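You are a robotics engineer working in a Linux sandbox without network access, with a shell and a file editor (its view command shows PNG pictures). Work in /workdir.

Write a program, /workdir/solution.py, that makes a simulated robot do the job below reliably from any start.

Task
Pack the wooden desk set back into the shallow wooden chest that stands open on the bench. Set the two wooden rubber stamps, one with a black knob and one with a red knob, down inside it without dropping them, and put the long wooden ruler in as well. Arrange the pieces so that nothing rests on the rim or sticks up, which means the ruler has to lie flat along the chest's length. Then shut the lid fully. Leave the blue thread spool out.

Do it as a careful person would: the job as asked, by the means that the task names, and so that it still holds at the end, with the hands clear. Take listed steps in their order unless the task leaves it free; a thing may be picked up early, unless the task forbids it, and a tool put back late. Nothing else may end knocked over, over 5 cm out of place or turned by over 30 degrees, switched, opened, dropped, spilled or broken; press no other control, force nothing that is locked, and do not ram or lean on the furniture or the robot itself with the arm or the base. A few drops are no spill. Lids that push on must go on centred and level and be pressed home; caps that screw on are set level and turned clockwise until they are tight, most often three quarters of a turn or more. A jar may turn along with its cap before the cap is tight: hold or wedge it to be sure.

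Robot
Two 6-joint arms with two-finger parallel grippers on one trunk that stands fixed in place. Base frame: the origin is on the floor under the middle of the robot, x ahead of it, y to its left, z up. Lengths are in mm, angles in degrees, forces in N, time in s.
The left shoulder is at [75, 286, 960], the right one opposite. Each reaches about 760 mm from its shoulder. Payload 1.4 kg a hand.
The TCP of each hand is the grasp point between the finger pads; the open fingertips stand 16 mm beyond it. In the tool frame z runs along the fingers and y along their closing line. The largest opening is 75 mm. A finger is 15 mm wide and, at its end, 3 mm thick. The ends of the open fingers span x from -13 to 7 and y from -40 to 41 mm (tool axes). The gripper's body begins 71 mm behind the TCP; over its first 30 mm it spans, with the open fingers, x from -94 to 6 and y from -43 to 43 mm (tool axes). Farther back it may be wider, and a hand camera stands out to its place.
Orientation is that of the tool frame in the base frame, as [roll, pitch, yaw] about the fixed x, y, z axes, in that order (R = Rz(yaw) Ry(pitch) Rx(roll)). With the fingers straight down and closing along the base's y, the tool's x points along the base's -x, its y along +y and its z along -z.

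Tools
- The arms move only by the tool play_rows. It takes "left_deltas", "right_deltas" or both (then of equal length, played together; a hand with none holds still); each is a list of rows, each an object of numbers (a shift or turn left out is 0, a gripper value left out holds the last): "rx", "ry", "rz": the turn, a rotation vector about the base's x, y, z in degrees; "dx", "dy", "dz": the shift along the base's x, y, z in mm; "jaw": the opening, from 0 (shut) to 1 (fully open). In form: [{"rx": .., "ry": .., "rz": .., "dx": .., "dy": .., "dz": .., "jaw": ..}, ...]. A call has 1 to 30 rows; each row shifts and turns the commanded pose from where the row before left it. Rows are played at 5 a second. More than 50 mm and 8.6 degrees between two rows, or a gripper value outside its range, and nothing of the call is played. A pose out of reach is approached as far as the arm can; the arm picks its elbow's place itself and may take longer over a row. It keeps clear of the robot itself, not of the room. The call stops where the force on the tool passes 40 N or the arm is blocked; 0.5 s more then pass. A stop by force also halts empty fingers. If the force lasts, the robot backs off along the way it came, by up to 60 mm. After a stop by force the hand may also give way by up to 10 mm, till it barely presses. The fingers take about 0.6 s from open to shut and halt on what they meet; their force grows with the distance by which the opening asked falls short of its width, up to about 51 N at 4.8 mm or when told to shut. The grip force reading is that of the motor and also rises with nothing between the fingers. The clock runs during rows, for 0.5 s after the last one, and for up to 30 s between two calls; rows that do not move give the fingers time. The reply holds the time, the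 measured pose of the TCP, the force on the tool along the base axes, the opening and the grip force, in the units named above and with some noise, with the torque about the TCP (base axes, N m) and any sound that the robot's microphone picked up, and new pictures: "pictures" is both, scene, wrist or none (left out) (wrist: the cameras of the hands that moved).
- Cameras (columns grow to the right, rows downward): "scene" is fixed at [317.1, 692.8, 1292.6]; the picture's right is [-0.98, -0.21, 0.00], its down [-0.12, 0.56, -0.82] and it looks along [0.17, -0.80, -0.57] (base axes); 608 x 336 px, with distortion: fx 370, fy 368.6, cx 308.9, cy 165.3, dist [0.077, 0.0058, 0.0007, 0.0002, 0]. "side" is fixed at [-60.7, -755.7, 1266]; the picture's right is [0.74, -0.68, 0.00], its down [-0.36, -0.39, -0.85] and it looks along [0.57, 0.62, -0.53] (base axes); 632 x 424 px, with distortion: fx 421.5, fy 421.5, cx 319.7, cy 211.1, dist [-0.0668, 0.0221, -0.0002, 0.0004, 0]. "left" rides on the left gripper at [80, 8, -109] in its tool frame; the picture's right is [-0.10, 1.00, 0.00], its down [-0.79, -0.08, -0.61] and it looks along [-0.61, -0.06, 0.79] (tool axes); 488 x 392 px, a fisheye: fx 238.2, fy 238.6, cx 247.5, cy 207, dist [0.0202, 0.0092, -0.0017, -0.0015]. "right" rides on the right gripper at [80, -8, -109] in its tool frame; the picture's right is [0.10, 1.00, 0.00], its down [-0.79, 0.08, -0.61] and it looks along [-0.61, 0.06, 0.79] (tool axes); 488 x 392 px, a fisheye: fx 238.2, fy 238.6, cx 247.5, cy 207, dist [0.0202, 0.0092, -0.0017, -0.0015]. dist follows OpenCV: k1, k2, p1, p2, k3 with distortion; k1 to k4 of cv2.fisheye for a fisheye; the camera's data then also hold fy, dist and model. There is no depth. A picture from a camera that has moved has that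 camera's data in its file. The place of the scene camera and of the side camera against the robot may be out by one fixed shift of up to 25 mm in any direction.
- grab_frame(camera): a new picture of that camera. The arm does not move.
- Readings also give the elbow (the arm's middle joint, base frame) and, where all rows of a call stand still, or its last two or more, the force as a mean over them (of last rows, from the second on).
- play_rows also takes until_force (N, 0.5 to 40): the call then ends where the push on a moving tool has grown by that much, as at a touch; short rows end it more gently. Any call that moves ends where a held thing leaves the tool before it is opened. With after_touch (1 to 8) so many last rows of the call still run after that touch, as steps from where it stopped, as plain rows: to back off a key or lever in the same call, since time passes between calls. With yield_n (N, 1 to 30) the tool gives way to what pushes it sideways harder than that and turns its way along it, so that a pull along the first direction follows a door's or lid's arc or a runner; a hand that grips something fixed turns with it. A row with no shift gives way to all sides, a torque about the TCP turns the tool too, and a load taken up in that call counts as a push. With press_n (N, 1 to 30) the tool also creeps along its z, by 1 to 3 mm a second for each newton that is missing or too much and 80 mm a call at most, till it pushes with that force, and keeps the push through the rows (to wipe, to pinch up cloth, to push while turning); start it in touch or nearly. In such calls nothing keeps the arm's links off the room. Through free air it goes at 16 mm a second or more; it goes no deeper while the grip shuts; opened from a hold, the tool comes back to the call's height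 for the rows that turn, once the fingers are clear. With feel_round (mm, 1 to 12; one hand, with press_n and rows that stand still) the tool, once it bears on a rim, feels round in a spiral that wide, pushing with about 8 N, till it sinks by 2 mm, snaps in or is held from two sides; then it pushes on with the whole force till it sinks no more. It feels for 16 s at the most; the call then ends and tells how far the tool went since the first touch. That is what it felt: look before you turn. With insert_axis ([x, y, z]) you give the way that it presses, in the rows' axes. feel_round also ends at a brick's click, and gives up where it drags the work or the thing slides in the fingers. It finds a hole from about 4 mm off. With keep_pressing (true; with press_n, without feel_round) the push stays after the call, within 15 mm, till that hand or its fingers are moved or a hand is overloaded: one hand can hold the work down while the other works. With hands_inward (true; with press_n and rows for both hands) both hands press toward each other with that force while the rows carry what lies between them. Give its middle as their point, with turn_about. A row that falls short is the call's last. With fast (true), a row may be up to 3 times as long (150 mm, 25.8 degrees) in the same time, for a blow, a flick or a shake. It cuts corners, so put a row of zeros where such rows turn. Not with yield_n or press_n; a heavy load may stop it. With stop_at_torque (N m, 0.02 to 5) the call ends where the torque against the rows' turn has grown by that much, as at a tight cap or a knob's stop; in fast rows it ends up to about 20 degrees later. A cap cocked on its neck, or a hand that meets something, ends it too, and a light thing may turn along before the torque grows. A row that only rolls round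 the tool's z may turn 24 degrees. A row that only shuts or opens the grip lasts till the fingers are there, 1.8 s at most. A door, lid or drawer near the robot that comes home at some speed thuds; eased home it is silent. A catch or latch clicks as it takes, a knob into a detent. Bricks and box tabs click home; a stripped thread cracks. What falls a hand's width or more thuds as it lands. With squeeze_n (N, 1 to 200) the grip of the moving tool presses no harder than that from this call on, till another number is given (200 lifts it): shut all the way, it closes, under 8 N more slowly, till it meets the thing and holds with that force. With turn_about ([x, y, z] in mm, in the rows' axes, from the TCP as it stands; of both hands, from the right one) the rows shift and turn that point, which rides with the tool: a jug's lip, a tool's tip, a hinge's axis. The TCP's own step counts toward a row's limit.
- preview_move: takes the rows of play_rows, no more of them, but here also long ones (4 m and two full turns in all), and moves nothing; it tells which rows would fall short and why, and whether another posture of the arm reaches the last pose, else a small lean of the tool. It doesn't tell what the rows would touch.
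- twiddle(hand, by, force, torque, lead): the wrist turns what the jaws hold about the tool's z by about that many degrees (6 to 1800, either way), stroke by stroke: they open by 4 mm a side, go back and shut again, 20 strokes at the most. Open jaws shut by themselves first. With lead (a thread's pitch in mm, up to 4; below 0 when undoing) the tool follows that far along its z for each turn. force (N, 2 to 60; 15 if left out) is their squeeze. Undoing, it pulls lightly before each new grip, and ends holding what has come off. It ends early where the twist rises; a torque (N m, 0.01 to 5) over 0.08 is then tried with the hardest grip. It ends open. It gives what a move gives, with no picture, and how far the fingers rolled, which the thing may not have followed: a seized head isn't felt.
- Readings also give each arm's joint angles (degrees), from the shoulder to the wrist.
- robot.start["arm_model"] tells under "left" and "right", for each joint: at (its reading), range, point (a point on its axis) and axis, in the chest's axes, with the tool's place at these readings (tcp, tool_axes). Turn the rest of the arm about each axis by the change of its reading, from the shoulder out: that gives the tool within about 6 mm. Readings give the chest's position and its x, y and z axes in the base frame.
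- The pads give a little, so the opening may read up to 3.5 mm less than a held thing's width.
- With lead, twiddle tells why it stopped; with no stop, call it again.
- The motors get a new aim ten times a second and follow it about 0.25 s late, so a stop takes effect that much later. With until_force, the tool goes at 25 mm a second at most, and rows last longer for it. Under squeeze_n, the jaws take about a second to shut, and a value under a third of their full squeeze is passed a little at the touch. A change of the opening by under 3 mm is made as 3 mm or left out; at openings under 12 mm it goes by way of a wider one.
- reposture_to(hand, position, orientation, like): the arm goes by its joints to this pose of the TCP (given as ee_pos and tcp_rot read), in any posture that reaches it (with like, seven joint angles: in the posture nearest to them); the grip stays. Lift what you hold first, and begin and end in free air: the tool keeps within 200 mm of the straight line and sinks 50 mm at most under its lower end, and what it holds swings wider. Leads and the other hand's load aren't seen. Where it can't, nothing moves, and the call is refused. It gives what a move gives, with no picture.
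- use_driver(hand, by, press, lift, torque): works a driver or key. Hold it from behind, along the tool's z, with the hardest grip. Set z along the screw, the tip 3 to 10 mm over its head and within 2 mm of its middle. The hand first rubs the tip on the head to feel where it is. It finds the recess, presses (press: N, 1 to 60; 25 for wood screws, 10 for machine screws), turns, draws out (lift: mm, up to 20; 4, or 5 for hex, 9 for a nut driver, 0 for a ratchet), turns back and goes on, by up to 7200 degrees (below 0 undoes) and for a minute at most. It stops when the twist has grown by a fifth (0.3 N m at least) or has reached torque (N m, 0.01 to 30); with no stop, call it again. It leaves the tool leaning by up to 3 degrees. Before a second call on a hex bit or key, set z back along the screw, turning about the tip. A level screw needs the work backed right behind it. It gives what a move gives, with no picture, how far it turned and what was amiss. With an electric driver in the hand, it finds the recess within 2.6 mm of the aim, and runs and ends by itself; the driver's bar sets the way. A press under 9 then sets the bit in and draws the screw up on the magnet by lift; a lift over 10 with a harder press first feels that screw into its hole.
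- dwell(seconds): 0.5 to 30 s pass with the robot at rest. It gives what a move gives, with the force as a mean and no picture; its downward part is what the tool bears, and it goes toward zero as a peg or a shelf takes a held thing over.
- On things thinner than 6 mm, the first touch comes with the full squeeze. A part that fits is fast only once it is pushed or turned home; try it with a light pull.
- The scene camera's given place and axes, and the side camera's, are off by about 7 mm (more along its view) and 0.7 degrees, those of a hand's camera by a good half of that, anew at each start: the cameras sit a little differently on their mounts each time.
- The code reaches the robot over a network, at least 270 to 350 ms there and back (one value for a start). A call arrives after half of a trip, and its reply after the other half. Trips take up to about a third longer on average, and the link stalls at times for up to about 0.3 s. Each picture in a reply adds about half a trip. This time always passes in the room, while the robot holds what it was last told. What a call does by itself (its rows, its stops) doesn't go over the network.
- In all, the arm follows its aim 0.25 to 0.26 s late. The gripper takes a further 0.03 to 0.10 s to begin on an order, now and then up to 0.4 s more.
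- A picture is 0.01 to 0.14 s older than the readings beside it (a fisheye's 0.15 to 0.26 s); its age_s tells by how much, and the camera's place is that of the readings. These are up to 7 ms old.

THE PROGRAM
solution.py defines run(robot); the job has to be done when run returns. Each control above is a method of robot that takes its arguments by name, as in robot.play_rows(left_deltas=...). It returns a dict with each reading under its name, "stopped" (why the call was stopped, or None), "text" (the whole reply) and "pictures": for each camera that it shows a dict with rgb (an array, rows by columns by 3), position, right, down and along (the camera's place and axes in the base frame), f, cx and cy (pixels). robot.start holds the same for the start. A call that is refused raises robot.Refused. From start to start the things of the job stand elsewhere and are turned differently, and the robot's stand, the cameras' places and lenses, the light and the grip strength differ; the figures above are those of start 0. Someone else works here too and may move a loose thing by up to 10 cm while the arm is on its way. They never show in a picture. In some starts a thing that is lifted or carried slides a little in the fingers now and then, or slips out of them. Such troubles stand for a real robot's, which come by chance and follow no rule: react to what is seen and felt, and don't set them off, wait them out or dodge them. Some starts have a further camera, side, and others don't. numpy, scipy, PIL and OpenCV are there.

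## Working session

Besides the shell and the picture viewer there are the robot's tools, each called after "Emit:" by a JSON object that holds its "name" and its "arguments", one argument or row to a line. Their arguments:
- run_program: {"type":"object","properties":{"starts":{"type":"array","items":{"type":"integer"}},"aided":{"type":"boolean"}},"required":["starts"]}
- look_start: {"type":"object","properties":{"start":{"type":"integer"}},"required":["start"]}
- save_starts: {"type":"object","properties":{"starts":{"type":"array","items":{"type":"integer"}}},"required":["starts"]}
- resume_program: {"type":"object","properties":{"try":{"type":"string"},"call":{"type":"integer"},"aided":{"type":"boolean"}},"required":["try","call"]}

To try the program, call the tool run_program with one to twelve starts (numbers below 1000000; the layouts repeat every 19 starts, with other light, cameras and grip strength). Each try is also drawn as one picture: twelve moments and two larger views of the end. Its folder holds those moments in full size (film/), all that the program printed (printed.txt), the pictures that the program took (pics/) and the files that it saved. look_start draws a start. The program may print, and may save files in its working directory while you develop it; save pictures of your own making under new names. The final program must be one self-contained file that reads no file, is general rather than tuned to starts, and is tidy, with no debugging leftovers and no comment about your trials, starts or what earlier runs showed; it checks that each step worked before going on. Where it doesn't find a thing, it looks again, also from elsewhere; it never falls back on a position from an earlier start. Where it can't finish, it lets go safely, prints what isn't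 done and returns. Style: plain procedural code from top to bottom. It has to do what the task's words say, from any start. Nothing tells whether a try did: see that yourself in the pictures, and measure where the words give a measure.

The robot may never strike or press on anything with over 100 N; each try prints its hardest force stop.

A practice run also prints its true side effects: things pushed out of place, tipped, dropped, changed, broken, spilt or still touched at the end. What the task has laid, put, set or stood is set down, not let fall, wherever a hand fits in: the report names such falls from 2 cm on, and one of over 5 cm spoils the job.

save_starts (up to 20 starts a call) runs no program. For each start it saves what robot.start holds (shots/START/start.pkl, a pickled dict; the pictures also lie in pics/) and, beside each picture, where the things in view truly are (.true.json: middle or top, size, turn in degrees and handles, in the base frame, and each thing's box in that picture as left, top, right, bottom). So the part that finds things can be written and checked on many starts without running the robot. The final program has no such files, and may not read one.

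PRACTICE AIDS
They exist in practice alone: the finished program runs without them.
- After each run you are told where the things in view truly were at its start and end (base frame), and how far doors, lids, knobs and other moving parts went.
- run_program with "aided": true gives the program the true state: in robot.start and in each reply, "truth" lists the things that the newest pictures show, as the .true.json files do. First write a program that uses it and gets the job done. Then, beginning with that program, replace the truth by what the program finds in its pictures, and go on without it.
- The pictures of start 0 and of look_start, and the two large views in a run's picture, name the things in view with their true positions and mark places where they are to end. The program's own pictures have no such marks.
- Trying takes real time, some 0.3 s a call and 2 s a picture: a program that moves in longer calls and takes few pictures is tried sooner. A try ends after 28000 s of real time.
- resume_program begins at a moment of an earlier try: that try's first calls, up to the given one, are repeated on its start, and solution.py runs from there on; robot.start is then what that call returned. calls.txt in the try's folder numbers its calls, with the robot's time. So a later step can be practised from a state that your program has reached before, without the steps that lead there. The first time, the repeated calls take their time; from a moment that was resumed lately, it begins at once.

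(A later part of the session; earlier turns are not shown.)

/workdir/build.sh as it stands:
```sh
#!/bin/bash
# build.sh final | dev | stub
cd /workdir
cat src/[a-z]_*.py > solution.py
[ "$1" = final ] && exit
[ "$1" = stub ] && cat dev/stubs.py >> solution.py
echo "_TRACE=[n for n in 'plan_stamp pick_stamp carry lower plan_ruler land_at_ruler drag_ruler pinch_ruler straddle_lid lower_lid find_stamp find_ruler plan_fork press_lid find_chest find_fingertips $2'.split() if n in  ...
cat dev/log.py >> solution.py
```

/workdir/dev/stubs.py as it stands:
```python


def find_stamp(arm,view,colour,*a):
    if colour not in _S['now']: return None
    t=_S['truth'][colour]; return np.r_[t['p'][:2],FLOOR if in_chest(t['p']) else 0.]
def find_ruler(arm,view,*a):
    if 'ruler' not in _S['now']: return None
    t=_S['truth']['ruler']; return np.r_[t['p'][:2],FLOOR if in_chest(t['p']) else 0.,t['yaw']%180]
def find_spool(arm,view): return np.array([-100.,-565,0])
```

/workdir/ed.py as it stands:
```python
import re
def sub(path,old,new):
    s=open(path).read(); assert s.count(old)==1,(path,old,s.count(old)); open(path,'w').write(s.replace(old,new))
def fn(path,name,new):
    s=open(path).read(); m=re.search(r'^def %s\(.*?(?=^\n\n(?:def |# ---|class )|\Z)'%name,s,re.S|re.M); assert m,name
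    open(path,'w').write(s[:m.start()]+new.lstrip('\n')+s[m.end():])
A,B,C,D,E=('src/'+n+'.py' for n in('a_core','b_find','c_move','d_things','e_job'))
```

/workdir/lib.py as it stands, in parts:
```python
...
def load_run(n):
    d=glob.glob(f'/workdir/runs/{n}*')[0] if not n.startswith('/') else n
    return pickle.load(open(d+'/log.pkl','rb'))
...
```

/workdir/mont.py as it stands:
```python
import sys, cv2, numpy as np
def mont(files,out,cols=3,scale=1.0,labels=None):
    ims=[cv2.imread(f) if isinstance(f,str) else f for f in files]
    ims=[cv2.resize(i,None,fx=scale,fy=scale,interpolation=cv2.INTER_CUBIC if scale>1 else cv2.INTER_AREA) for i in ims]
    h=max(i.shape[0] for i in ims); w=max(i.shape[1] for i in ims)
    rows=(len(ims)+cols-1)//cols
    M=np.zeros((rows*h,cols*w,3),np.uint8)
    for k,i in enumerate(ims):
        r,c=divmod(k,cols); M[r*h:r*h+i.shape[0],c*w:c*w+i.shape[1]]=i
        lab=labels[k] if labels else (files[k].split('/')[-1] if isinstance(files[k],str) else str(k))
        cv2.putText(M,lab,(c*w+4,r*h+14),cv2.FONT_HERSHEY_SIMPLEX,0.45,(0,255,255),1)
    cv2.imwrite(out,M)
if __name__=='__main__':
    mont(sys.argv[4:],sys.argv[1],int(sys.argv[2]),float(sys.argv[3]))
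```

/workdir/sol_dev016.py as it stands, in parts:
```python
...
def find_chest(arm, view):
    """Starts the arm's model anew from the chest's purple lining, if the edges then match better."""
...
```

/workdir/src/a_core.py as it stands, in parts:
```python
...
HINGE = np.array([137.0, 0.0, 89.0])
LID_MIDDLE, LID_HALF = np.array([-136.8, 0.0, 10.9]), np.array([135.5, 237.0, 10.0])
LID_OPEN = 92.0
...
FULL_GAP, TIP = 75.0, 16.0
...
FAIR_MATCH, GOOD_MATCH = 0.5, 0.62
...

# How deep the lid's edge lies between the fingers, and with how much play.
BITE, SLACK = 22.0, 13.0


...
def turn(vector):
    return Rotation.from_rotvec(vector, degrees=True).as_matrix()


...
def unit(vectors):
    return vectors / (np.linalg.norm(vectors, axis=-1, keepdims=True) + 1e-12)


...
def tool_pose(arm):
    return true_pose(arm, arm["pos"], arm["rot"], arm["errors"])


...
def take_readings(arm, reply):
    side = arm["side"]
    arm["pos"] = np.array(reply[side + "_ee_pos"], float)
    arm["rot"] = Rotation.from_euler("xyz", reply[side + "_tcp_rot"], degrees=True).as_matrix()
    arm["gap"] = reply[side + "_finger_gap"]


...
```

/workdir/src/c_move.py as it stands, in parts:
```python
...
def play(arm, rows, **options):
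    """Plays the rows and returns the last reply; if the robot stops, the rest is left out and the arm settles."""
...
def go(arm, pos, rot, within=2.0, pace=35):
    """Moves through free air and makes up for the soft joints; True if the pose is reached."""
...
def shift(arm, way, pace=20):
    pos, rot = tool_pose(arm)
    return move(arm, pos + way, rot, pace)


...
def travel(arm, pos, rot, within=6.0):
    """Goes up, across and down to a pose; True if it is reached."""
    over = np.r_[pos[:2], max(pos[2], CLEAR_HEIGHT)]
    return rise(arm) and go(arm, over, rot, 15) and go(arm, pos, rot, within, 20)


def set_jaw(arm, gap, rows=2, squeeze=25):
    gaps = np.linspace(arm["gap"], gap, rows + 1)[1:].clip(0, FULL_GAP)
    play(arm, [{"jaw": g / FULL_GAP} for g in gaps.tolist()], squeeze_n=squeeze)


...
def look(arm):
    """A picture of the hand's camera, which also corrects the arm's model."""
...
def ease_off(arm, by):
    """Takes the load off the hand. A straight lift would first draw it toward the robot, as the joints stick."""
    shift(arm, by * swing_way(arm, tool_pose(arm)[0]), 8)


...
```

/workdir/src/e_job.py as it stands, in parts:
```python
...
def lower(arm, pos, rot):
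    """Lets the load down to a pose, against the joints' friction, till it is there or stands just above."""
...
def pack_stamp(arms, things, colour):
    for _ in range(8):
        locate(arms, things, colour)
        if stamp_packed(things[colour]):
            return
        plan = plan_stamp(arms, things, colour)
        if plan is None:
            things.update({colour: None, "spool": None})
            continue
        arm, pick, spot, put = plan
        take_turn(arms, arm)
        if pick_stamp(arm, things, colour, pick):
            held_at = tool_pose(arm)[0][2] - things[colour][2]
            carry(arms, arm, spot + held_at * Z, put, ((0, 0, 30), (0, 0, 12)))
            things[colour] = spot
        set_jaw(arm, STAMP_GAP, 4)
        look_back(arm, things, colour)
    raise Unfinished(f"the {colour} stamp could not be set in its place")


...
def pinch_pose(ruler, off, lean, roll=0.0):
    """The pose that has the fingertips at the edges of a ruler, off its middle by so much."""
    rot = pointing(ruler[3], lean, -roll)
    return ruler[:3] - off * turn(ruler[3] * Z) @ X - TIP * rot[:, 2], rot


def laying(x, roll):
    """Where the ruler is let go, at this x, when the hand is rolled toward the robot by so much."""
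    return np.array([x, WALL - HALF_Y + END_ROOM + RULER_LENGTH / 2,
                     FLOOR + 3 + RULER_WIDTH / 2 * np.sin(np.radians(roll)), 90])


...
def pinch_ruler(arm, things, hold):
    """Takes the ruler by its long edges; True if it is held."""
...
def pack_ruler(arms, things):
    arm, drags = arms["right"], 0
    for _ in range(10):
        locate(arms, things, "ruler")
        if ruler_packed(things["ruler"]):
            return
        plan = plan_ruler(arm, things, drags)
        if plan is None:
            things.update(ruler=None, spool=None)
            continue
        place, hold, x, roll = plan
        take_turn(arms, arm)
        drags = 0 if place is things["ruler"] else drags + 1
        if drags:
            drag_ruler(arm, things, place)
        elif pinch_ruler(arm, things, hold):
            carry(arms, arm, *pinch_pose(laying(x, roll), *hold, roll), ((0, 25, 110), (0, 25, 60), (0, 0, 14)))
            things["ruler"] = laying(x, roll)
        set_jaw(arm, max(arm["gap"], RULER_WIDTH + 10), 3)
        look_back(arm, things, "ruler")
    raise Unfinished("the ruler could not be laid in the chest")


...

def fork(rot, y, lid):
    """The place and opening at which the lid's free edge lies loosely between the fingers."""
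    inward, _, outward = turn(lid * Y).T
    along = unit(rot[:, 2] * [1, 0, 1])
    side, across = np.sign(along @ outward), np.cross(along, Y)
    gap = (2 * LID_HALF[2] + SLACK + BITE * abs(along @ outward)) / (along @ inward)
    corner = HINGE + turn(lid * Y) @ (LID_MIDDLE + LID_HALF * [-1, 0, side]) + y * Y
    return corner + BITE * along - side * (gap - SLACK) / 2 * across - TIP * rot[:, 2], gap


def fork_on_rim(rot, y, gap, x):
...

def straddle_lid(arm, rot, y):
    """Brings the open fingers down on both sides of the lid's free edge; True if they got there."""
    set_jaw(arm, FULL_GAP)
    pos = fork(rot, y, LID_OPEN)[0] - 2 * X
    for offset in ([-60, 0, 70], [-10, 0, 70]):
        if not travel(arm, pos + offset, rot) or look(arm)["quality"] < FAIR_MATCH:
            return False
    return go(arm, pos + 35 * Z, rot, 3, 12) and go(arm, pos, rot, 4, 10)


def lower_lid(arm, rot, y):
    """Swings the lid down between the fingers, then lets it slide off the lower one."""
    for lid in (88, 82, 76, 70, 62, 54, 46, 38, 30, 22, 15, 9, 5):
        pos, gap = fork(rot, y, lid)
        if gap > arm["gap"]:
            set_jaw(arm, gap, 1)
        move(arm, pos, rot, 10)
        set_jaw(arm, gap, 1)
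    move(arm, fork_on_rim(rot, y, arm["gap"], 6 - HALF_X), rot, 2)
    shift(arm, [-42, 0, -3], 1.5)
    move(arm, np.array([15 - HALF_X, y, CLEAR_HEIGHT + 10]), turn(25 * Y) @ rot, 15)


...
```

```bash
cd /workdir && cat > t63.py <<'EOF'
from lib import *
D=load_run(sys.argv[1]); L=D['log']; a,b=int(sys.argv[2]),int(sys.argv[3])
for j in range(a-1,min(b,len(L))):
    nm,k,r=L[j]; side='left' if 'left_deltas' in k else 'right'
    arm=dict([l for l in D['looks'] if l['arm']['side']==side and l['n']<=j+1][-1]['arm']); take_readings(arm,r); pos,rot=tool_pose(arm)
    rows=k[side+'_deltas']; cmd=np.array([[x.get(q,0) for q in('dx','dy','dz','rx','ry','rz')] for x in rows]).sum(0)
    low=min((pos+TIP*rot[:,2]+sg*arm['gap']/2*rot[:,1] for sg in(-1,1)),key=lambda p:p[2]-(p[0]<0)*0+p[0])
    lid=[e['now'] for e in r.get('truth',[]) if e['name']=='silverware chest lid']; s=''
    if lid:
        corner=HINGE+turn(lid[0]*Y)@(LID_MIDDLE+LID_HALF*[-1,0,-1]); along=unit(rot[:,2]*[1,0,1])
        s='tip in lid frame %s'%((low-corner)@turn(lid[0]*Y))[[0,2]]
    print(j+1,cmd[:3],'low',low,'lean %d'%np.degrees(np.arctan2(rot[0,2],-rot[2,2])),'gap',arm['gap'],'F',np.array(r[side+'_ft_force']),lid,s,'THUD'*('thud' in r['text']))
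EOF
grep -h "plan_fork\|straddle" runs/022_start129/trace.txt runs/019_start126/trace.txt; python t63.py 022_start129 93 122;  python t63.py 019_start126 92 118
```

```text
[85 158.3] plan_fork  -> (left,R,150.0) 
[95 177.7] straddle_lid left R 150.0 -> True at [150.4 144.9 337.6] gap 75.1
[83 158.2] plan_fork  -> (left,R,150.0) 
[92 176.5] straddle_lid left R 150.0 -> True at [149.2 145.4 337.1] gap 74.9
93 [ 13.8   3.2 -36.8] low [127.9 151.1 340.7] lean 36 gap 75.1 F [-5.6  1.7  0.7] [92.0] tip in lid frame [ 21.  -18.8] 
94 [  1.4  -1.2 -34.6] low [135.3 148.3 309.9] lean 37 gap 75.1 F [-1.4  0.7  2.2] [92.0] tip in lid frame [ 51.6 -10.3] 
95 [-5.4  1.5 -3.9] low [129.4 150.4 303. ] lean 37 gap 75.1 F [ 1.  -0.7  0.4] [92.0] tip in lid frame [ 58.7 -15.9] 
96 [-14.8  -0.5   6.1] low [119.8 149.6 303.7] lean 37 gap 75.1 F [ 6.9 -2.4 -1.5] [90.1] tip in lid frame [ 57.7 -18.5] 
97 [0 0 0] low [129.6 150.  313.1] lean 38 gap 56.4 F [ 4.9 -2.  -0.7] [88.7] tip in lid frame [48.1 -3.2] 
98 [-32.9  -0.4   2.8] low [ 93.3 150.9 314.2] lean 36 gap 56.4 F [ 2.8 -0.8 -1.2] [81.4] tip in lid frame [ 43.1 -10.4] 
99 [0 0 0] low [ 96.  150.6 316. ] lean 36 gap 50.8 F [ 2.4 -1.4 -0.2] [80.9] tip in lid frame [41.7 -5.5] 
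100 [-24.6  -0.8   0. ] low [ 64.5 151.8 311. ] lean 35 gap 50.8 F [ 6.1 -2.  -3. ] [74.2] tip in lid frame [ 39.  -10.2] 
101 [0 0 0] low [ 66.4 151.9 312.4] lean 35 gap 46.7 F [ 3.4 -1.8 -2.2] [72.8] tip in lid frame [38.1 -2.3] 
102 [-20.2  -1.8   0. ] low [ 46.3 149.5 310.6] lean 36 gap 46.7 F [ 3.8 -1.9 -0.8] [68.7] tip in lid frame [32.9 -4.9] 
103 [0 0 0] low [ 46.5 149.7 311. ] lean 36 gap 42.9 F [ 2.4 -0.9 -1.7] [65.7] tip in lid frame [32.7  8. ] 
104 [-32.5  -0.1  -9. ] low [ 11.4 150.6 298.1] lean 35 gap 42.9 F [ 2.6 -1.4 -2.9] [57.4] tip in lid frame [28.4  5.9] 
105 [0 0 0] low [ 11.6 151.6 299.5] lean 35 gap 36.2 F [ 2.8 -1.5 -2.7] [57.7] tip in lid frame [27.4  5.6] 
106 [-27.3  -1.8 -12.1] low [-13.9 150.6 289.5] lean 36 gap 36.2 F [ 2.7 -1.5 -1.7] [52.0] tip in lid frame [21.4  3.6] 
107 [0 0 0] low [-13.1 150.6 290.2] lean 36 gap 33.2 F [ 1.9 -0.4 -1.8] [52.2] tip in lid frame [21.3  3.8] 
108 [0 0 0] low [-14.5 150.5 289.2] lean 37 gap 36.5 F [ 1.9 -0.8 -1.7] [51.9] tip in lid frame [21.2  3.4] 
109 [-28.9  -0.5 -25.1] low [-42.3 148.4 269.5] lean 37 gap 36.2 F [ 1.1 -0.3  0.9] [44.8] tip in lid frame [17.8  0.8] 
110 [0 0 0] low [-42.4 148.5 269.4] lean 37 gap 36.2 F [-0.1 -0.8  1.3] [44.8] tip in lid frame [17.8  0.7] 
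111 [0 0 0] low [-44.7 148.7 268.1] lean 37 gap 40.5 F [-0.6  0.1 -0.1] [44.2] tip in lid frame [17.2  0.8] 
112 [-24.    0.9 -32.1] low [-71.4 150.2 233.1] lean 36 gap 40.5 F [-1.2 -0.3  1.1] [35.1] tip in lid frame [19.  -2.8] 
113 [0 0 0] low [-71.5 150.2 233.1] lean 36 gap 40.5 F [-0.5 -0.3  1.7] [35.1] tip in lid frame [18.9 -2.9] 
114 [0 0 0] low [-73.5 150.5 231.3] lean 36 gap 45.6 F [-1.5 -0.8 -0.6] [34.5] tip in lid frame [18.2 -2.9] 
115 [-17.1  -0.5 -26.5] low [-94.1 150.6 203.5] lean 36 gap 45.6 F [-1.2  1.5  2.9] [27.0] tip in lid frame [14.4 -3.8] 
116 [0 0 0] low [-94.2 150.7 203.4] lean 36 gap 45.6 F [-1.2 -0.5  0.8] [27.0] tip in lid frame [14.3 -3.9] 
117 [0 0 0] low [-96.9 151.1 201.6] lean 36 gap 51.8 F [-1.9  0.8 -0.4] [26.2] tip in lid frame [12.7 -3.1] 
118 [-10.3  -1.1 -31. ] low [-97.1 147.1 177.9] lean 39 gap 51.6 F [1.3 0.9 4.1] [-0.0] tip in lid frame [38.2 88. ] THUD
119 [0 0 0] low [-96.9 147.  177.7] lean 39 gap 51.6 F [-0.2  0.9  2.7] [-0.0] tip in lid frame [38.4 87.8] 
120 [0 0 0] low [-99.5 146.8 175.3] lean 39 gap 58.6 F [-0.4  1.2  2.8] [-0.0] tip in lid frame [35.8 85.4] 
121 [-16.9   3.2 -36.6] low [-115.9  151.   141. ] lean 37 gap 58.6 F [-0.3  0.9  3.7] [-0.0] tip in lid frame [19.4 51.1] 
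122 [0 0 0] low [-115.9  150.9  141.1] lean 37 gap 58.6 F [ 0.9 -0.1  3.5] [-0.0] tip in lid frame [19.4 51.2] 
92 [-3.9  0.9 -5.3] low [128.4 150.9 302.6] lean 37 gap 74.9 F [ 2.8 -2.4  1.5] [92.0] tip in lid frame [ 59.2 -17. ] 
93 [-13.8  -1.1   6.2] low [118.2 150.6 300.6] lean 36 gap 74.9 F [ 6.7 -2.  -2.7] [91.2] tip in lid frame [ 61.1 -24.1] 
94 [0 0 0] low [129.  150.5 310. ] lean 37 gap 55.8 F [ 4.   0.3 -1.7] [89.8] tip in lid frame [51.3 -8.1] 
95 [-32.7  -0.9   5.7] low [ 92.1 151.1 312.3] lean 35 gap 55.4 F [ 7.9 -3.5 -3.1] [82.5] tip in lid frame [ 45.  -16.2] 
96 [0 0 0] low [ 94.  151.4 315.7] lean 35 gap 50.8 F [ 4.5 -1.9 -1. ] [82.1] tip in lid frame [ 41.8 -12.3] 
97 [-23.2  -1.7   0.3] low [ 68.4 150.6 313.1] lean 35 gap 50.8 F [ 5.2 -1.5 -1.2] [76.9] tip in lid frame [ 38.5 -16.9] 
98 [0 0 0] low [ 70.3 150.9 314. ] lean 36 gap 45.7 F [ 4.  -2.1 -1.9] [76.0] tip in lid frame [ 37.8 -11.1] 
99 [-23.7  -1.2  -1.6] low [ 44.7 149.4 311.1] lean 36 gap 45.7 F [ 5.4 -4.  -3.7] [70.9] tip in lid frame [ 32.2 -15.5] 
100 [0 0 0] low [ 46.5 148.9 312.6] lean 36 gap 41.8 F [ 2.1 -1.3 -1.5] [68.3] tip in lid frame [31.  -2.3] 
101 [-32.1   0.7 -10.9] low [ 10.5 151.5 298. ] lean 35 gap 41.8 F [ 3.  -1.6 -3.2] [58.9] tip in lid frame [28.  -1.3] 
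102 [0 0 0] low [ 11.9 151.6 299.1] lean 35 gap 36.7 F [ 1.8 -0.7 -3.1] [59.3] tip in lid frame [27.8 -1.2] 
103 [-28.5  -1.9 -12.2] low [-16.1 150.7 287.2] lean 36 gap 36.7 F [ 2.5 -0.4 -3.6] [52.5] tip in lid frame [21.9 -1.7] 
104 [0 0 0] low [-15.6 150.5 287.9] lean 36 gap 33.8 F [ 0.7  0.1 -2.5] [52.6] tip in lid frame [21.7 -1.3] 
105 [0 0 0] low [-16.7 150.3 286.8] lean 36 gap 37.1 F [ 1.1 -1.  -2.9] [52.3] tip in lid frame [21.8 -1.6] 
106 [-27.7  -0.7 -23.2] low [-40.3 148.5 270.2] lean 37 gap 37.1 F [0.7 0.8 1.6] [46.3] tip in lid frame [18.8 -3.9] 
107 [0 0 0] low [-40.3 148.5 270.2] lean 37 gap 37.1 F [ 0.4 -0.4  1.9] [46.3] tip in lid frame [18.8 -3.9] 
108 [0 0 0] low [-41.7 148.5 268.9] lean 37 gap 40.3 F [-0.3 -0.4  0.5] [45.9] tip in lid frame [18.8 -4.1] 
109 [-27.3   1.  -33.4] low [-70.7 149.  236.5] lean 36 gap 40.3 F [1.2 0.6 3.3] [37.0] tip in lid frame [17.7 -8.1] 
110 [0 0 0] low [-70.7 149.1 236.4] lean 36 gap 40.3 F [ 0.1 -0.1  1.1] [37.0] tip in lid frame [17.7 -8.2] 
111 [0 0 0] low [-73.5 149.4 234.5] lean 36 gap 45.4 F [-1.7  0.6  0. ] [36.2] tip in lid frame [16.5 -7.9] 
112 [-17.3   0.4 -30.1] low [-92.6 150.3 203.7] lean 36 gap 45.4 F [-1.3 -0.3  1.7] [28.8] tip in lid frame [ 15.8 -11. ] 
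113 [0 0 0] low [-92.6 150.3 203.7] lean 36 gap 45.4 F [-0.3 -0.9  1. ] [28.7] tip in lid frame [ 15.8 -10.5] 
114 [0 0 0] low [-94.9 150.1 201.6] lean 36 gap 51.8 F [ 0.1 -1.2  0.3] [28.0] tip in lid frame [ 14.7 -10.3] 
115 [-12.7  -0.3 -31.3] low [-110.2  149.8  168.5] lean 36 gap 51.8 F [-1.6  0.1  2.3] [20.5] tip in lid frame [ 12.9 -13. ] 
116 [0 0 0] low [-110.2  149.8  168.6] lean 36 gap 51.8 F [-1.5  1.   1.2] [20.5] tip in lid frame [ 12.9 -13. ] 
117 [0 0 0] low [-112.5  150.3  165.4] lean 36 gap 59.0 F [-1.3 -0.2  1.5] [19.5] tip in lid frame [ 11.6 -12.2] 
118 [ -5.6  -0.5 -26.5] low [-120.6  151.3  138.2] lean 36 gap 59.0 F [-2.1  0.6  2.4] [13.6] tip in lid frame [ 10.3 -13.6] 
```

```bash
cd /workdir && cat > e9.py <<'EOF'
from ed import *
sub(A,'''# How deep the lid's edge lies between the fingers, and with how much play.
BITE, SLACK = 22.0, 13.0
''','''# At some angles of the lid, how deep its edge lies between the fingers; and with how much play.
BITES, SLACK = ((5, 22.0), (15, 31.0), (54, 31.0), (92, 24.0)), 13.0
''')
fn(E,'fork','''
def fork(rot, y, lid):
    """The place and opening at which the lid's free edge lies loosely between the fingers."""
    inward, _, outward = turn(lid * Y).T
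    along, bite = unit(rot[:, 2] * [1, 0, 1]), np.interp(lid, *np.transpose(BITES))
    side, across = np.sign(along @ outward), np.cross(along, Y)
    gap = (2 * LID_HALF[2] + SLACK + bite * abs(along @ outward)) / (along @ inward)
    corner = HINGE + turn(lid * Y) @ (LID_MIDDLE + LID_HALF * [-1, 0, side]) + y * Y
    return corner + bite * along - side * (gap - SLACK) / 2 * across - TIP * rot[:, 2], gap
''')
sub(E,"shift(arm, [-42, 0, -3], 1.5)","shift(arm, [-42, 0, -10], 1.5)")
fn(E,'carry','''
def carry(arm, pos, rot, approach):
    """Brings the held thing to a pose by way of these offsets; failing that, back to where it was, and False."""
    width, home = arm["gap"], tool_pose(arm)
    ease_off(arm, 14)
    shift(arm, 40 * Z, 8)
    for _ in range(3):
        if (travel(arm, pos + approach[0], rot) and look(arm)["quality"] > FAIR_MATCH
                and all(go(arm, pos + offset, rot, 4.5, 12) for offset in approach[1:])):
            lower(arm, pos, rot)
            return True
        if arm["gap"] < width - 8:
            return False
    travel(arm, home[0] + 30 * Z, home[1])
    lower(arm, *home)
    return False
''')
EOF
python e9.py; grep -c "look#.*q 0\.[0-4]" runs/022_*/trace.txt; grep -h -B3 "^\[[0-9 .]*\]     go.*False" runs/02*/trace.txt | head -20; python - <<'EOF'
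import glob,pickle
q=[]
for r in glob.glob('/workdir/runs/01[469]_*')+glob.glob('/workdir/runs/022_*'):
    q+=[(round(l['view']['quality'],2),r[-12:]) for l in pickle.load(open(r+'/log.pkl','rb'))['looks'] if l['caller'] in('carry','straddle_lid')]
print(len(q),sorted(q)[:12])
EOF
```

```text
runs/022_start117/trace.txt:1
runs/022_start120/trace.txt:3
runs/022_start124/trace.txt:2
runs/022_start125/trace.txt:4
runs/022_start127/trace.txt:2
runs/022_start129/trace.txt:2
227 [(np.float64(0.5), '022_start125'), (np.float64(0.51), '016_start126'), (np.float64(0.56), '019_start126'), (np.float64(0.57), '014_start113'), (np.float64(0.58), '014_start109'), (np.float64(0.58), '014_start114'), (np.float64(0.58), '016_start126'), (np.float64(0.58), '019_start121'), (np.float64(0.59), '014_start109'), (np.float64(0.59), '014_start116'), (np.float64(0.59), '016_start120'), (np.float64(0.59), '019_start117')]
```

```bash
cd /workdir && cat > e10.py <<'EOF'
from ed import *
fn(E,'carry','''
def line_up(arm, pos, rot):
    """Goes to a pose and checks on the chest from there, or if that is no good from higher up; True if it is known."""
    if travel(arm, pos, rot) and look(arm)["quality"] > FAIR_MATCH:
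        return True
    travel(arm, pos + [-40, 0, 130], rot, 20)
    view = look(arm)
    if view["quality"] < GOOD_MATCH:
        find_chest(arm, view)
    return view["quality"] > FAIR_MATCH and travel(arm, pos, rot)


def carry(arm, pos, rot, approach):
    """Brings the held thing to a pose by way of these offsets; failing that, back to where it was, and False."""
    width, home = arm["gap"], tool_pose(arm)
    ease_off(arm, 14)
    shift(arm, 40 * Z, 8)
    for _ in range(2):
        if line_up(arm, pos + approach[0], rot) and all(go(arm, pos + step, rot, 4.5, 12) for step in approach[1:]):
            lower(arm, pos, rot)
            return arm["gap"] > width - 8
        if arm["gap"] < width - 8:
            return False
    travel(arm, home[0] + 30 * Z, home[1])
    lower(arm, *home)
    return False
''')
sub(E,'''            carry(arms, arm, spot + held_at * Z, put, ((0, 0, 30), (0, 0, 12)))
            things[colour] = spot
''','''            if carry(arm, spot + held_at * Z, put, ((0, 0, 30), (0, 0, 12))):
                things[colour] = spot
''')
sub(E,'''        elif pinch_ruler(arm, things, hold):
            carry(arms, arm, *pinch_pose(laying(x, roll), *hold, roll), ((0, 25, 110), (0, 25, 60), (0, 0, 14)))
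            things["ruler"] = laying(x, roll)
''','''        elif pinch_ruler(arm, things, hold):
            if carry(arm, *pinch_pose(laying(x, roll), *hold, roll), ((0, 25, 110), (0, 25, 60), (0, 0, 14))):
                things["ruler"] = laying(x, roll)
''')
fn(E,'straddle_lid','''
def straddle_lid(arm, rot, y):
    """Brings the open fingers down on both sides of the lid's free edge; True if they got there."""
    set_jaw(arm, FULL_GAP)
    pos = fork(rot, y, LID_OPEN)[0] - 2 * X
    return (all(line_up(arm, pos + [back, 0, 70], rot) for back in (-60, -10))
            and go(arm, pos + 37 * Z, rot, 3, 12) and go(arm, pos, rot, 4, 10))
''')
EOF
python e10.py; python - <<'EOF'
import glob,pickle
for c in('carry','straddle_lid','look_at'):
  q=[]
  for r in glob.glob('/workdir/runs/01[469]_*')+glob.glob('/workdir/runs/022_*'):
    q+=[(round(float(l['view']['quality']),2),r[-12:]) for l in pickle.load(open(r+'/log.pkl','rb'))['looks'] if l['caller']==c]
  print(c,len(q),sorted(q)[:8])
EOF
./build.sh dev line_up
```

```text
carry 155 [(0.5, '022_start125'), (0.51, '016_start126'), (0.56, '019_start126'), (0.57, '014_start113'), (0.58, '014_start109'), (0.58, '014_start114'), (0.58, '016_start126'), (0.58, '019_start121')]
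straddle_lid 72 [(0.68, '014_start105'), (0.68, '014_start116'), (0.68, '022_start124'), (0.69, '022_start125'), (0.7, '014_start114'), (0.7, '016_start117'), (0.7, '019_start129'), (0.7, '022_start129')]
look_at 356 [(0.5, '022_start120'), (0.51, '022_start120'), (0.52, '016_start120'), (0.52, '016_start120'), (0.55, '014_start110'), (0.56, '014_start116'), (0.57, '016_start123'), (0.58, '016_start118')]
```

Emit:
{"name": "run_program", "arguments": {
  "starts": [125,129,131,132,133,134,135,136,144,146],
  "aided": true
}}

```text
start 125: the program ran to its end; ended at 482 s after 279 calls; force stops 0; side effects: none; picture: runs/023_start125/film.png
truly, at the start (base frame, mm): rubber stamp middle [440.0, -140.0, 492.0], turned -90.0 degrees; silverware chest top [540.0, 185.0, 468.0], turned -90.0 degrees; rubber stamp middle [440.0, -260.0, 492.0], turned -90.0 degrees; ruler middle [540.0, -240.0, 456.0], turned -90.0 degrees; silverware chest lid middle [693.0, 185.0, 681.0], turned to 92.0 degrees (shut 0.0, open 92.0)
truly, at the end (base frame, mm): rubber stamp middle [601.0, 114.0, 504.0], turned -74.0 degrees; silverware chest top [540.0, 185.0, 468.0], turned -90.0 degrees; rubber stamp middle [601.0, 253.0, 504.0], turned -75.0 degrees; ruler middle [512.0, 121.0, 468.0], turned -90.0 degrees; silverware chest lid middle [540.0, 185.0, 555.0], turned to -0.0 degrees (shut 0.0, open 92.0)
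truly, parts that move: silverware chest lid turns from 0 (shut) to 92 (open) degrees: 92 at the start, -0 to 92 on the way, -0 at the end; box corner sash lock turns from 0 (shut) to 80 (open) degrees: -0 at the start, -0 to -0 on the way, -0 at the end
Done: the stamps and the ruler are in the chest, and its lid is shut.
t 481.7 calls 279 looks 45 ['[117 201.7] MOVED ruler [   0. -425.] [ -33. -410.] -92.0', '[153 265.6] STOP in row 7 (right hand): the arm was blocked; the commanded pose is now the measured bl(62,-71,', '[221 381.6] STOP in row 8 (right hand): the arm was blocked; the commanded pose is now the measured bl(61,-71,', '[273 465.4] HEARD heard: thud']

start 129: the program ran to its end; ended at 276 s after 153 calls; force stops 0; side effects: none; picture: runs/023_start129/film.png
truly, at the start (base frame, mm): rubber stamp middle [340.0, -240.0, 492.0], turned -90.0 degrees; silverware chest top [440.0, 85.0, 468.0], turned -90.0 degrees; rubber stamp middle [340.0, -360.0, 492.0], turned -90.0 degrees; ruler middle [440.0, -340.0, 456.0], turned -90.0 degrees; silverware chest lid middle [593.0, 85.0, 681.0], turned to 92.0 degrees (shut 0.0, open 92.0)
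truly, at the end (base frame, mm): rubber stamp middle [497.0, 15.0, 504.0], turned -94.0 degrees; silverware chest top [440.0, 85.0, 468.0], turned -90.0 degrees; rubber stamp middle [494.0, -75.0, 504.0], turned -93.0 degrees; ruler middle [395.0, 30.0, 468.0], turned -90.0 degrees; silverware chest lid middle [440.0, 85.0, 555.0], turned to -0.0 degrees (shut 0.0, open 92.0)
truly, parts that move: silverware chest lid turns from 0 (shut) to 92 (open) degrees: 92 at the start, -0 to 92 on the way, -0 at the end; box corner sash lock turns from 0 (shut) to 80 (open) degrees: -0 at the start, -0 to -0 on the way, -0 at the end; box corner window crank turns from 0 (shut) to 2160 (open) degrees: -0 at the start, -0 to -0 on the way, -0 at the end
Done: the stamps and the ruler are in the chest, and its lid is shut.
t 276.1 calls 153 looks 27 ['[67 125.0] MOVED ruler [   0. -425.] [ -47. -475.] -89.0', '[141 246.2] HEARD heard: thud', '[146 259.2] NOTE left hand out of reach, approached as far as the arm can: row 1 (row 1: the arm would meet th', '[148 263.9] NOTE left hand out of reach, approached as far as the arm can: row 1 (row 1: the arm would meet th']

start 131: the program ran to its end; ended at 360 s after 197 calls; force stops 0; side effects: none; picture: runs/023_start131/film.png
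truly, at the start (base frame, mm): rubber stamp middle [440.0, -140.0, 492.0], turned -90.0 degrees; silverware chest top [540.0, 185.0, 468.0], turned -90.0 degrees; rubber stamp middle [440.0, -260.0, 492.0], turned -90.0 degrees; ruler middle [540.0, -240.0, 456.0], turned -90.0 degrees; silverware chest lid middle [693.0, 185.0, 681.0], turned to 92.0 degrees (shut 0.0, open 92.0)
truly, at the end (base frame, mm): rubber stamp middle [594.0, 117.0, 504.0], turned -75.0 degrees; silverware chest top [540.0, 185.0, 468.0], turned -90.0 degrees; rubber stamp middle [596.0, 254.0, 504.0], turned -59.0 degrees; ruler middle [530.0, 141.0, 468.0], turned -88.0 degrees; silverware chest lid middle [540.0, 185.0, 555.0], turned to -0.0 degrees (shut 0.0, open 92.0)
truly, parts that move: silverware chest lid turns from 0 (shut) to 92 (open) degrees: 92 at the start, -0 to 92 on the way, -0 at the end; box corner sash lock turns from 0 (shut) to 80 (open) degrees: -0 at the start, -0 to -0 on the way, -0 at the end
Done: the stamps and the ruler are in the chest, and its lid is shut.
t 359.5 calls 197 looks 33 ['[113 208.1] MOVED ruler [   0. -425.] [ -24. -416.] -91.0', '[191 343.1] HEARD heard: thud']

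start 132: the program ran to its end; ended at 348 s after 191 calls; force stops 0; side effects: none; picture: runs/023_start132/film.png
truly, at the start (base frame, mm): rubber stamp middle [440.0, -240.0, 492.0], turned -90.0 degrees; silverware chest top [540.0, 85.0, 468.0], turned -90.0 degrees; rubber stamp middle [440.0, -360.0, 492.0], turned -90.0 degrees; ruler middle [540.0, -340.0, 456.0], turned -90.0 degrees; silverware chest lid middle [693.0, 85.0, 681.0], turned to 92.0 degrees (shut 0.0, open 92.0)
truly, at the end (base frame, mm): rubber stamp middle [597.0, -75.0, 504.0], turned -90.0 degrees; silverware chest top [540.0, 85.0, 468.0], turned -90.0 degrees; rubber stamp middle [594.0, 156.0, 504.0], turned -40.0 degrees; ruler middle [513.0, 37.0, 468.0], turned -89.0 degrees; silverware chest lid middle [540.0, 85.0, 555.0], turned to -0.0 degrees (shut 0.0, open 92.0)
truly, parts that move: silverware chest lid turns from 0 (shut) to 92 (open) degrees: 92 at the start, -0 to 92 on the way, -0 at the end; box corner sash lock turns from 0 (shut) to 80 (open) degrees: -0 at the start, -0 to -0 on the way, -0 at the end
Done: the stamps and the ruler are in the chest, and its lid is shut.
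t 347.6 calls 191 looks 32 ['[106 195.4] MOVED ruler [   0. -425.] [ -28. -417.] -91.0', '[185 330.9] HEARD heard: thud']

start 133: the program ran to its end; ended at 317 s after 181 calls; force stops 0; side effects: none; picture: runs/023_start133/film.png
truly, at the start (base frame, mm): rubber stamp middle [440.0, -240.0, 492.0], turned -90.0 degrees; silverware chest top [540.0, 85.0, 468.0], turned -90.0 degrees; rubber stamp middle [440.0, -360.0, 492.0], turned -90.0 degrees; ruler middle [540.0, -340.0, 456.0], turned -90.0 degrees; silverware chest lid middle [693.0, 85.0, 681.0], turned to 92.0 degrees (shut 0.0, open 92.0)
truly, at the end (base frame, mm): rubber stamp middle [597.0, -75.0, 504.0], turned -91.0 degrees; silverware chest top [540.0, 85.0, 468.0], turned -90.0 degrees; rubber stamp middle [598.0, 243.0, 504.0], turned -1.0 degrees; ruler middle [528.0, 36.0, 468.0], turned -89.0 degrees; silverware chest lid middle [540.0, 85.0, 555.0], turned to -0.0 degrees (shut 0.0, open 92.0)
truly, parts that move: silverware chest lid turns from 0 (shut) to 92 (open) degrees: 92 at the start, -0 to 92 on the way, -0 at the end; box corner sash lock turns from 0 (shut) to 80 (open) degrees: -0 at the start, -0 to -0 on the way, -0 at the end
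Done: the stamps and the ruler are in the chest, and its lid is shut.
t 316.5 calls 181 looks 32 ['[99 175.0] MOVED ruler [   0. -425.] [ -31. -417.] -90.0', '[114 203.6] MOVED ruler [ -47. -415.] [ -32. -419.] -92.0']

start 134: the program ran to its end; ended at 187 s after 90 calls; force stops 0; side effects: none; picture: runs/023_start134/film.png
truly, at the start (base frame, mm): rubber stamp middle [440.0, -140.0, 492.0], turned -90.0 degrees; silverware chest top [540.0, 185.0, 468.0], turned -90.0 degrees; rubber stamp middle [440.0, -260.0, 492.0], turned -90.0 degrees; ruler middle [540.0, -240.0, 456.0], turned -90.0 degrees; silverware chest lid middle [693.0, 185.0, 681.0], turned to 92.0 degrees (shut 0.0, open 92.0)
truly, at the end (base frame, mm): rubber stamp middle [440.0, -140.0, 492.0], turned -90.0 degrees; silverware chest top [540.0, 185.0, 468.0], turned -90.0 degrees; rubber stamp middle [440.0, -260.0, 492.0], turned -90.0 degrees; ruler middle [540.0, -240.0, 456.0], turned -90.0 degrees; silverware chest lid middle [693.0, 185.0, 681.0], turned to 92.0 degrees (shut 0.0, open 92.0)
truly, parts that move: silverware chest lid turns from 0 (shut) to 92 (open) degrees: 92 at the start, 92 to 92 on the way, 92 at the end
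Not done: the black stamp could not be set in its place; the lid is not shut.
t 186.7 calls 90 looks 23 []

start 135: the program ran to its end; ended at 401 s after 212 calls; force stops 0; side effects: none; picture: runs/023_start135/film.png
truly, at the start (base frame, mm): rubber stamp middle [440.0, -140.0, 492.0], turned -90.0 degrees; silverware chest top [540.0, 185.0, 468.0], turned -90.0 degrees; rubber stamp middle [440.0, -260.0, 492.0], turned -90.0 degrees; ruler middle [540.0, -240.0, 456.0], turned -90.0 degrees; silverware chest lid middle [693.0, 185.0, 681.0], turned to 92.0 degrees (shut 0.0, open 92.0)
truly, at the end (base frame, mm): rubber stamp middle [599.0, 252.0, 504.0], turned -77.0 degrees; silverware chest top [540.0, 185.0, 468.0], turned -90.0 degrees; rubber stamp middle [602.0, 343.0, 504.0], turned -66.0 degrees; ruler middle [526.0, 133.0, 468.0], turned -90.0 degrees; silverware chest lid middle [540.0, 185.0, 555.0], turned to -0.0 degrees (shut 0.0, open 92.0)
truly, parts that move: silverware chest lid turns from 0 (shut) to 92 (open) degrees: 92 at the start, -0 to 92 on the way, -0 at the end; box corner sash lock turns from 0 (shut) to 80 (open) degrees: -0 at the start, -0 to -0 on the way, -0 at the end
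Done: the stamps and the ruler are in the chest, and its lid is shut.
t 400.4 calls 212 looks 38 ['[129 244.7] MOVED ruler [   0. -425.] [ -36. -408.] -91.0']

start 136: the program ran to its end; ended at 343 s after 188 calls; force stops 0; side effects: none; picture: runs/023_start136/film.png
truly, at the start (base frame, mm): rubber stamp middle [440.0, -240.0, 492.0], turned -90.0 degrees; silverware chest top [540.0, 85.0, 468.0], turned -90.0 degrees; rubber stamp middle [440.0, -360.0, 492.0], turned -90.0 degrees; ruler middle [540.0, -340.0, 456.0], turned -90.0 degrees; silverware chest lid middle [693.0, 85.0, 681.0], turned to 92.0 degrees (shut 0.0, open 92.0)
truly, at the end (base frame, mm): rubber stamp middle [591.0, -77.0, 504.0], turned -91.0 degrees; silverware chest top [540.0, 85.0, 468.0], turned -90.0 degrees; rubber stamp middle [597.0, 244.0, 504.0], turned -3.0 degrees; ruler middle [523.0, 37.0, 468.0], turned -90.0 degrees; silverware chest lid middle [540.0, 85.0, 555.0], turned to -0.0 degrees (shut 0.0, open 92.0)
truly, parts that move: silverware chest lid turns from 0 (shut) to 92 (open) degrees: 92 at the start, -0 to 92 on the way, -0 at the end; box corner sash lock turns from 0 (shut) to 80 (open) degrees: -0 at the start, -0 to -0 on the way, -0 at the end
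Done: the stamps and the ruler are in the chest, and its lid is shut.
t 342.6 calls 188 looks 35 ['[101 186.0] MOVED ruler [   0. -425.] [ -38. -412.] -90.0']

start 144: the program ran to its end; ended at 414 s after 223 calls; force stops 0; side effects: none; picture: runs/023_start144/film.png
truly, at the start (base frame, mm): rubber stamp middle [440.0, -140.0, 492.0], turned -90.0 degrees; silverware chest top [540.0, 185.0, 468.0], turned -90.0 degrees; rubber stamp middle [440.0, -260.0, 492.0], turned -90.0 degrees; ruler middle [540.0, -240.0, 456.0], turned -90.0 degrees; silverware chest lid middle [693.0, 185.0, 681.0], turned to 92.0 degrees (shut 0.0, open 92.0)
truly, at the end (base frame, mm): rubber stamp middle [590.0, 119.0, 504.0], turned -75.0 degrees; silverware chest top [540.0, 185.0, 468.0], turned -90.0 degrees; rubber stamp middle [603.0, 253.0, 504.0], turned -46.0 degrees; ruler middle [502.0, -213.0, 456.0], turned -97.0 degrees; silverware chest lid middle [693.0, 185.0, 681.0], turned to 92.0 degrees (shut 0.0, open 92.0)
truly, parts that move: silverware chest lid turns from 0 (shut) to 92 (open) degrees: 92 at the start, 92 to 92 on the way, 92 at the end
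Not done: the ruler could not be laid in the chest; the lid is not shut.
t 414.3 calls 223 looks 49 ['[104 196.7] MOVED ruler [   0. -425.] [ -29. -411.] -94.0', '[136 258.8] STOP in row 8 (right hand): the arm was blocked; the commanded pose is now the measured bl(50,-66,', '[152 285.5] STOP in row 8 (right hand): the arm was blocked; the commanded pose is now the measured bl(50,-66,', '[165 309.1] STOP in row 8 (right hand): the arm was blocked; the commanded pose is now the measured bl(50,-66,', '[178 332.6] STOP in row 8 (right hand): the arm was blocked; the commanded pose is now the measured bl(50,-66,', '[193 358.0] STOP in row 7 (right hand): the arm was blocked; the commanded pose is now the measured bl(50,-66,', '[206 381.4] STOP in row 8 (right hand): the arm was blocked; the commanded pose is now the measured bl(50,-66,', '[220 406.1] STOP in row 8 (right hand): the arm was blocked; the commanded pose is now the measured bl(50,-66,']

start 146: the program ran to its end; ended at 336 s after 185 calls; force stops 0; side effects: none; picture: runs/023_start146/film.png
truly, at the start (base frame, mm): rubber stamp middle [440.0, -240.0, 492.0], turned -90.0 degrees; silverware chest top [540.0, 85.0, 468.0], turned -90.0 degrees; rubber stamp middle [440.0, -360.0, 492.0], turned -90.0 degrees; ruler middle [540.0, -340.0, 456.0], turned -90.0 degrees; silverware chest lid middle [693.0, 85.0, 681.0], turned to 92.0 degrees (shut 0.0, open 92.0)
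truly, at the end (base frame, mm): rubber stamp middle [595.0, -76.0, 504.0], turned -91.0 degrees; silverware chest top [540.0, 85.0, 468.0], turned -90.0 degrees; rubber stamp middle [584.0, 158.0, 504.0], turned -40.0 degrees; ruler middle [517.0, 37.0, 468.0], turned -88.0 degrees; silverware chest lid middle [540.0, 85.0, 555.0], turned to -0.0 degrees (shut 0.0, open 92.0)
truly, parts that move: silverware chest lid turns from 0 (shut) to 92 (open) degrees: 92 at the start, -0 to 92 on the way, -0 at the end; box corner sash lock turns from 0 (shut) to 80 (open) degrees: -0 at the start, -0 to -0 on the way, -0 at the end
Done: the stamps and the ruler are in the chest, and its lid is shut.
t 335.7 calls 185 looks 32 ['[104 190.7] MOVED ruler [   0. -425.] [ -39. -414.] -90.0', '[121 223.1] MOVED ruler [ -56. -411.] [ -41. -414.] -90.0']
```

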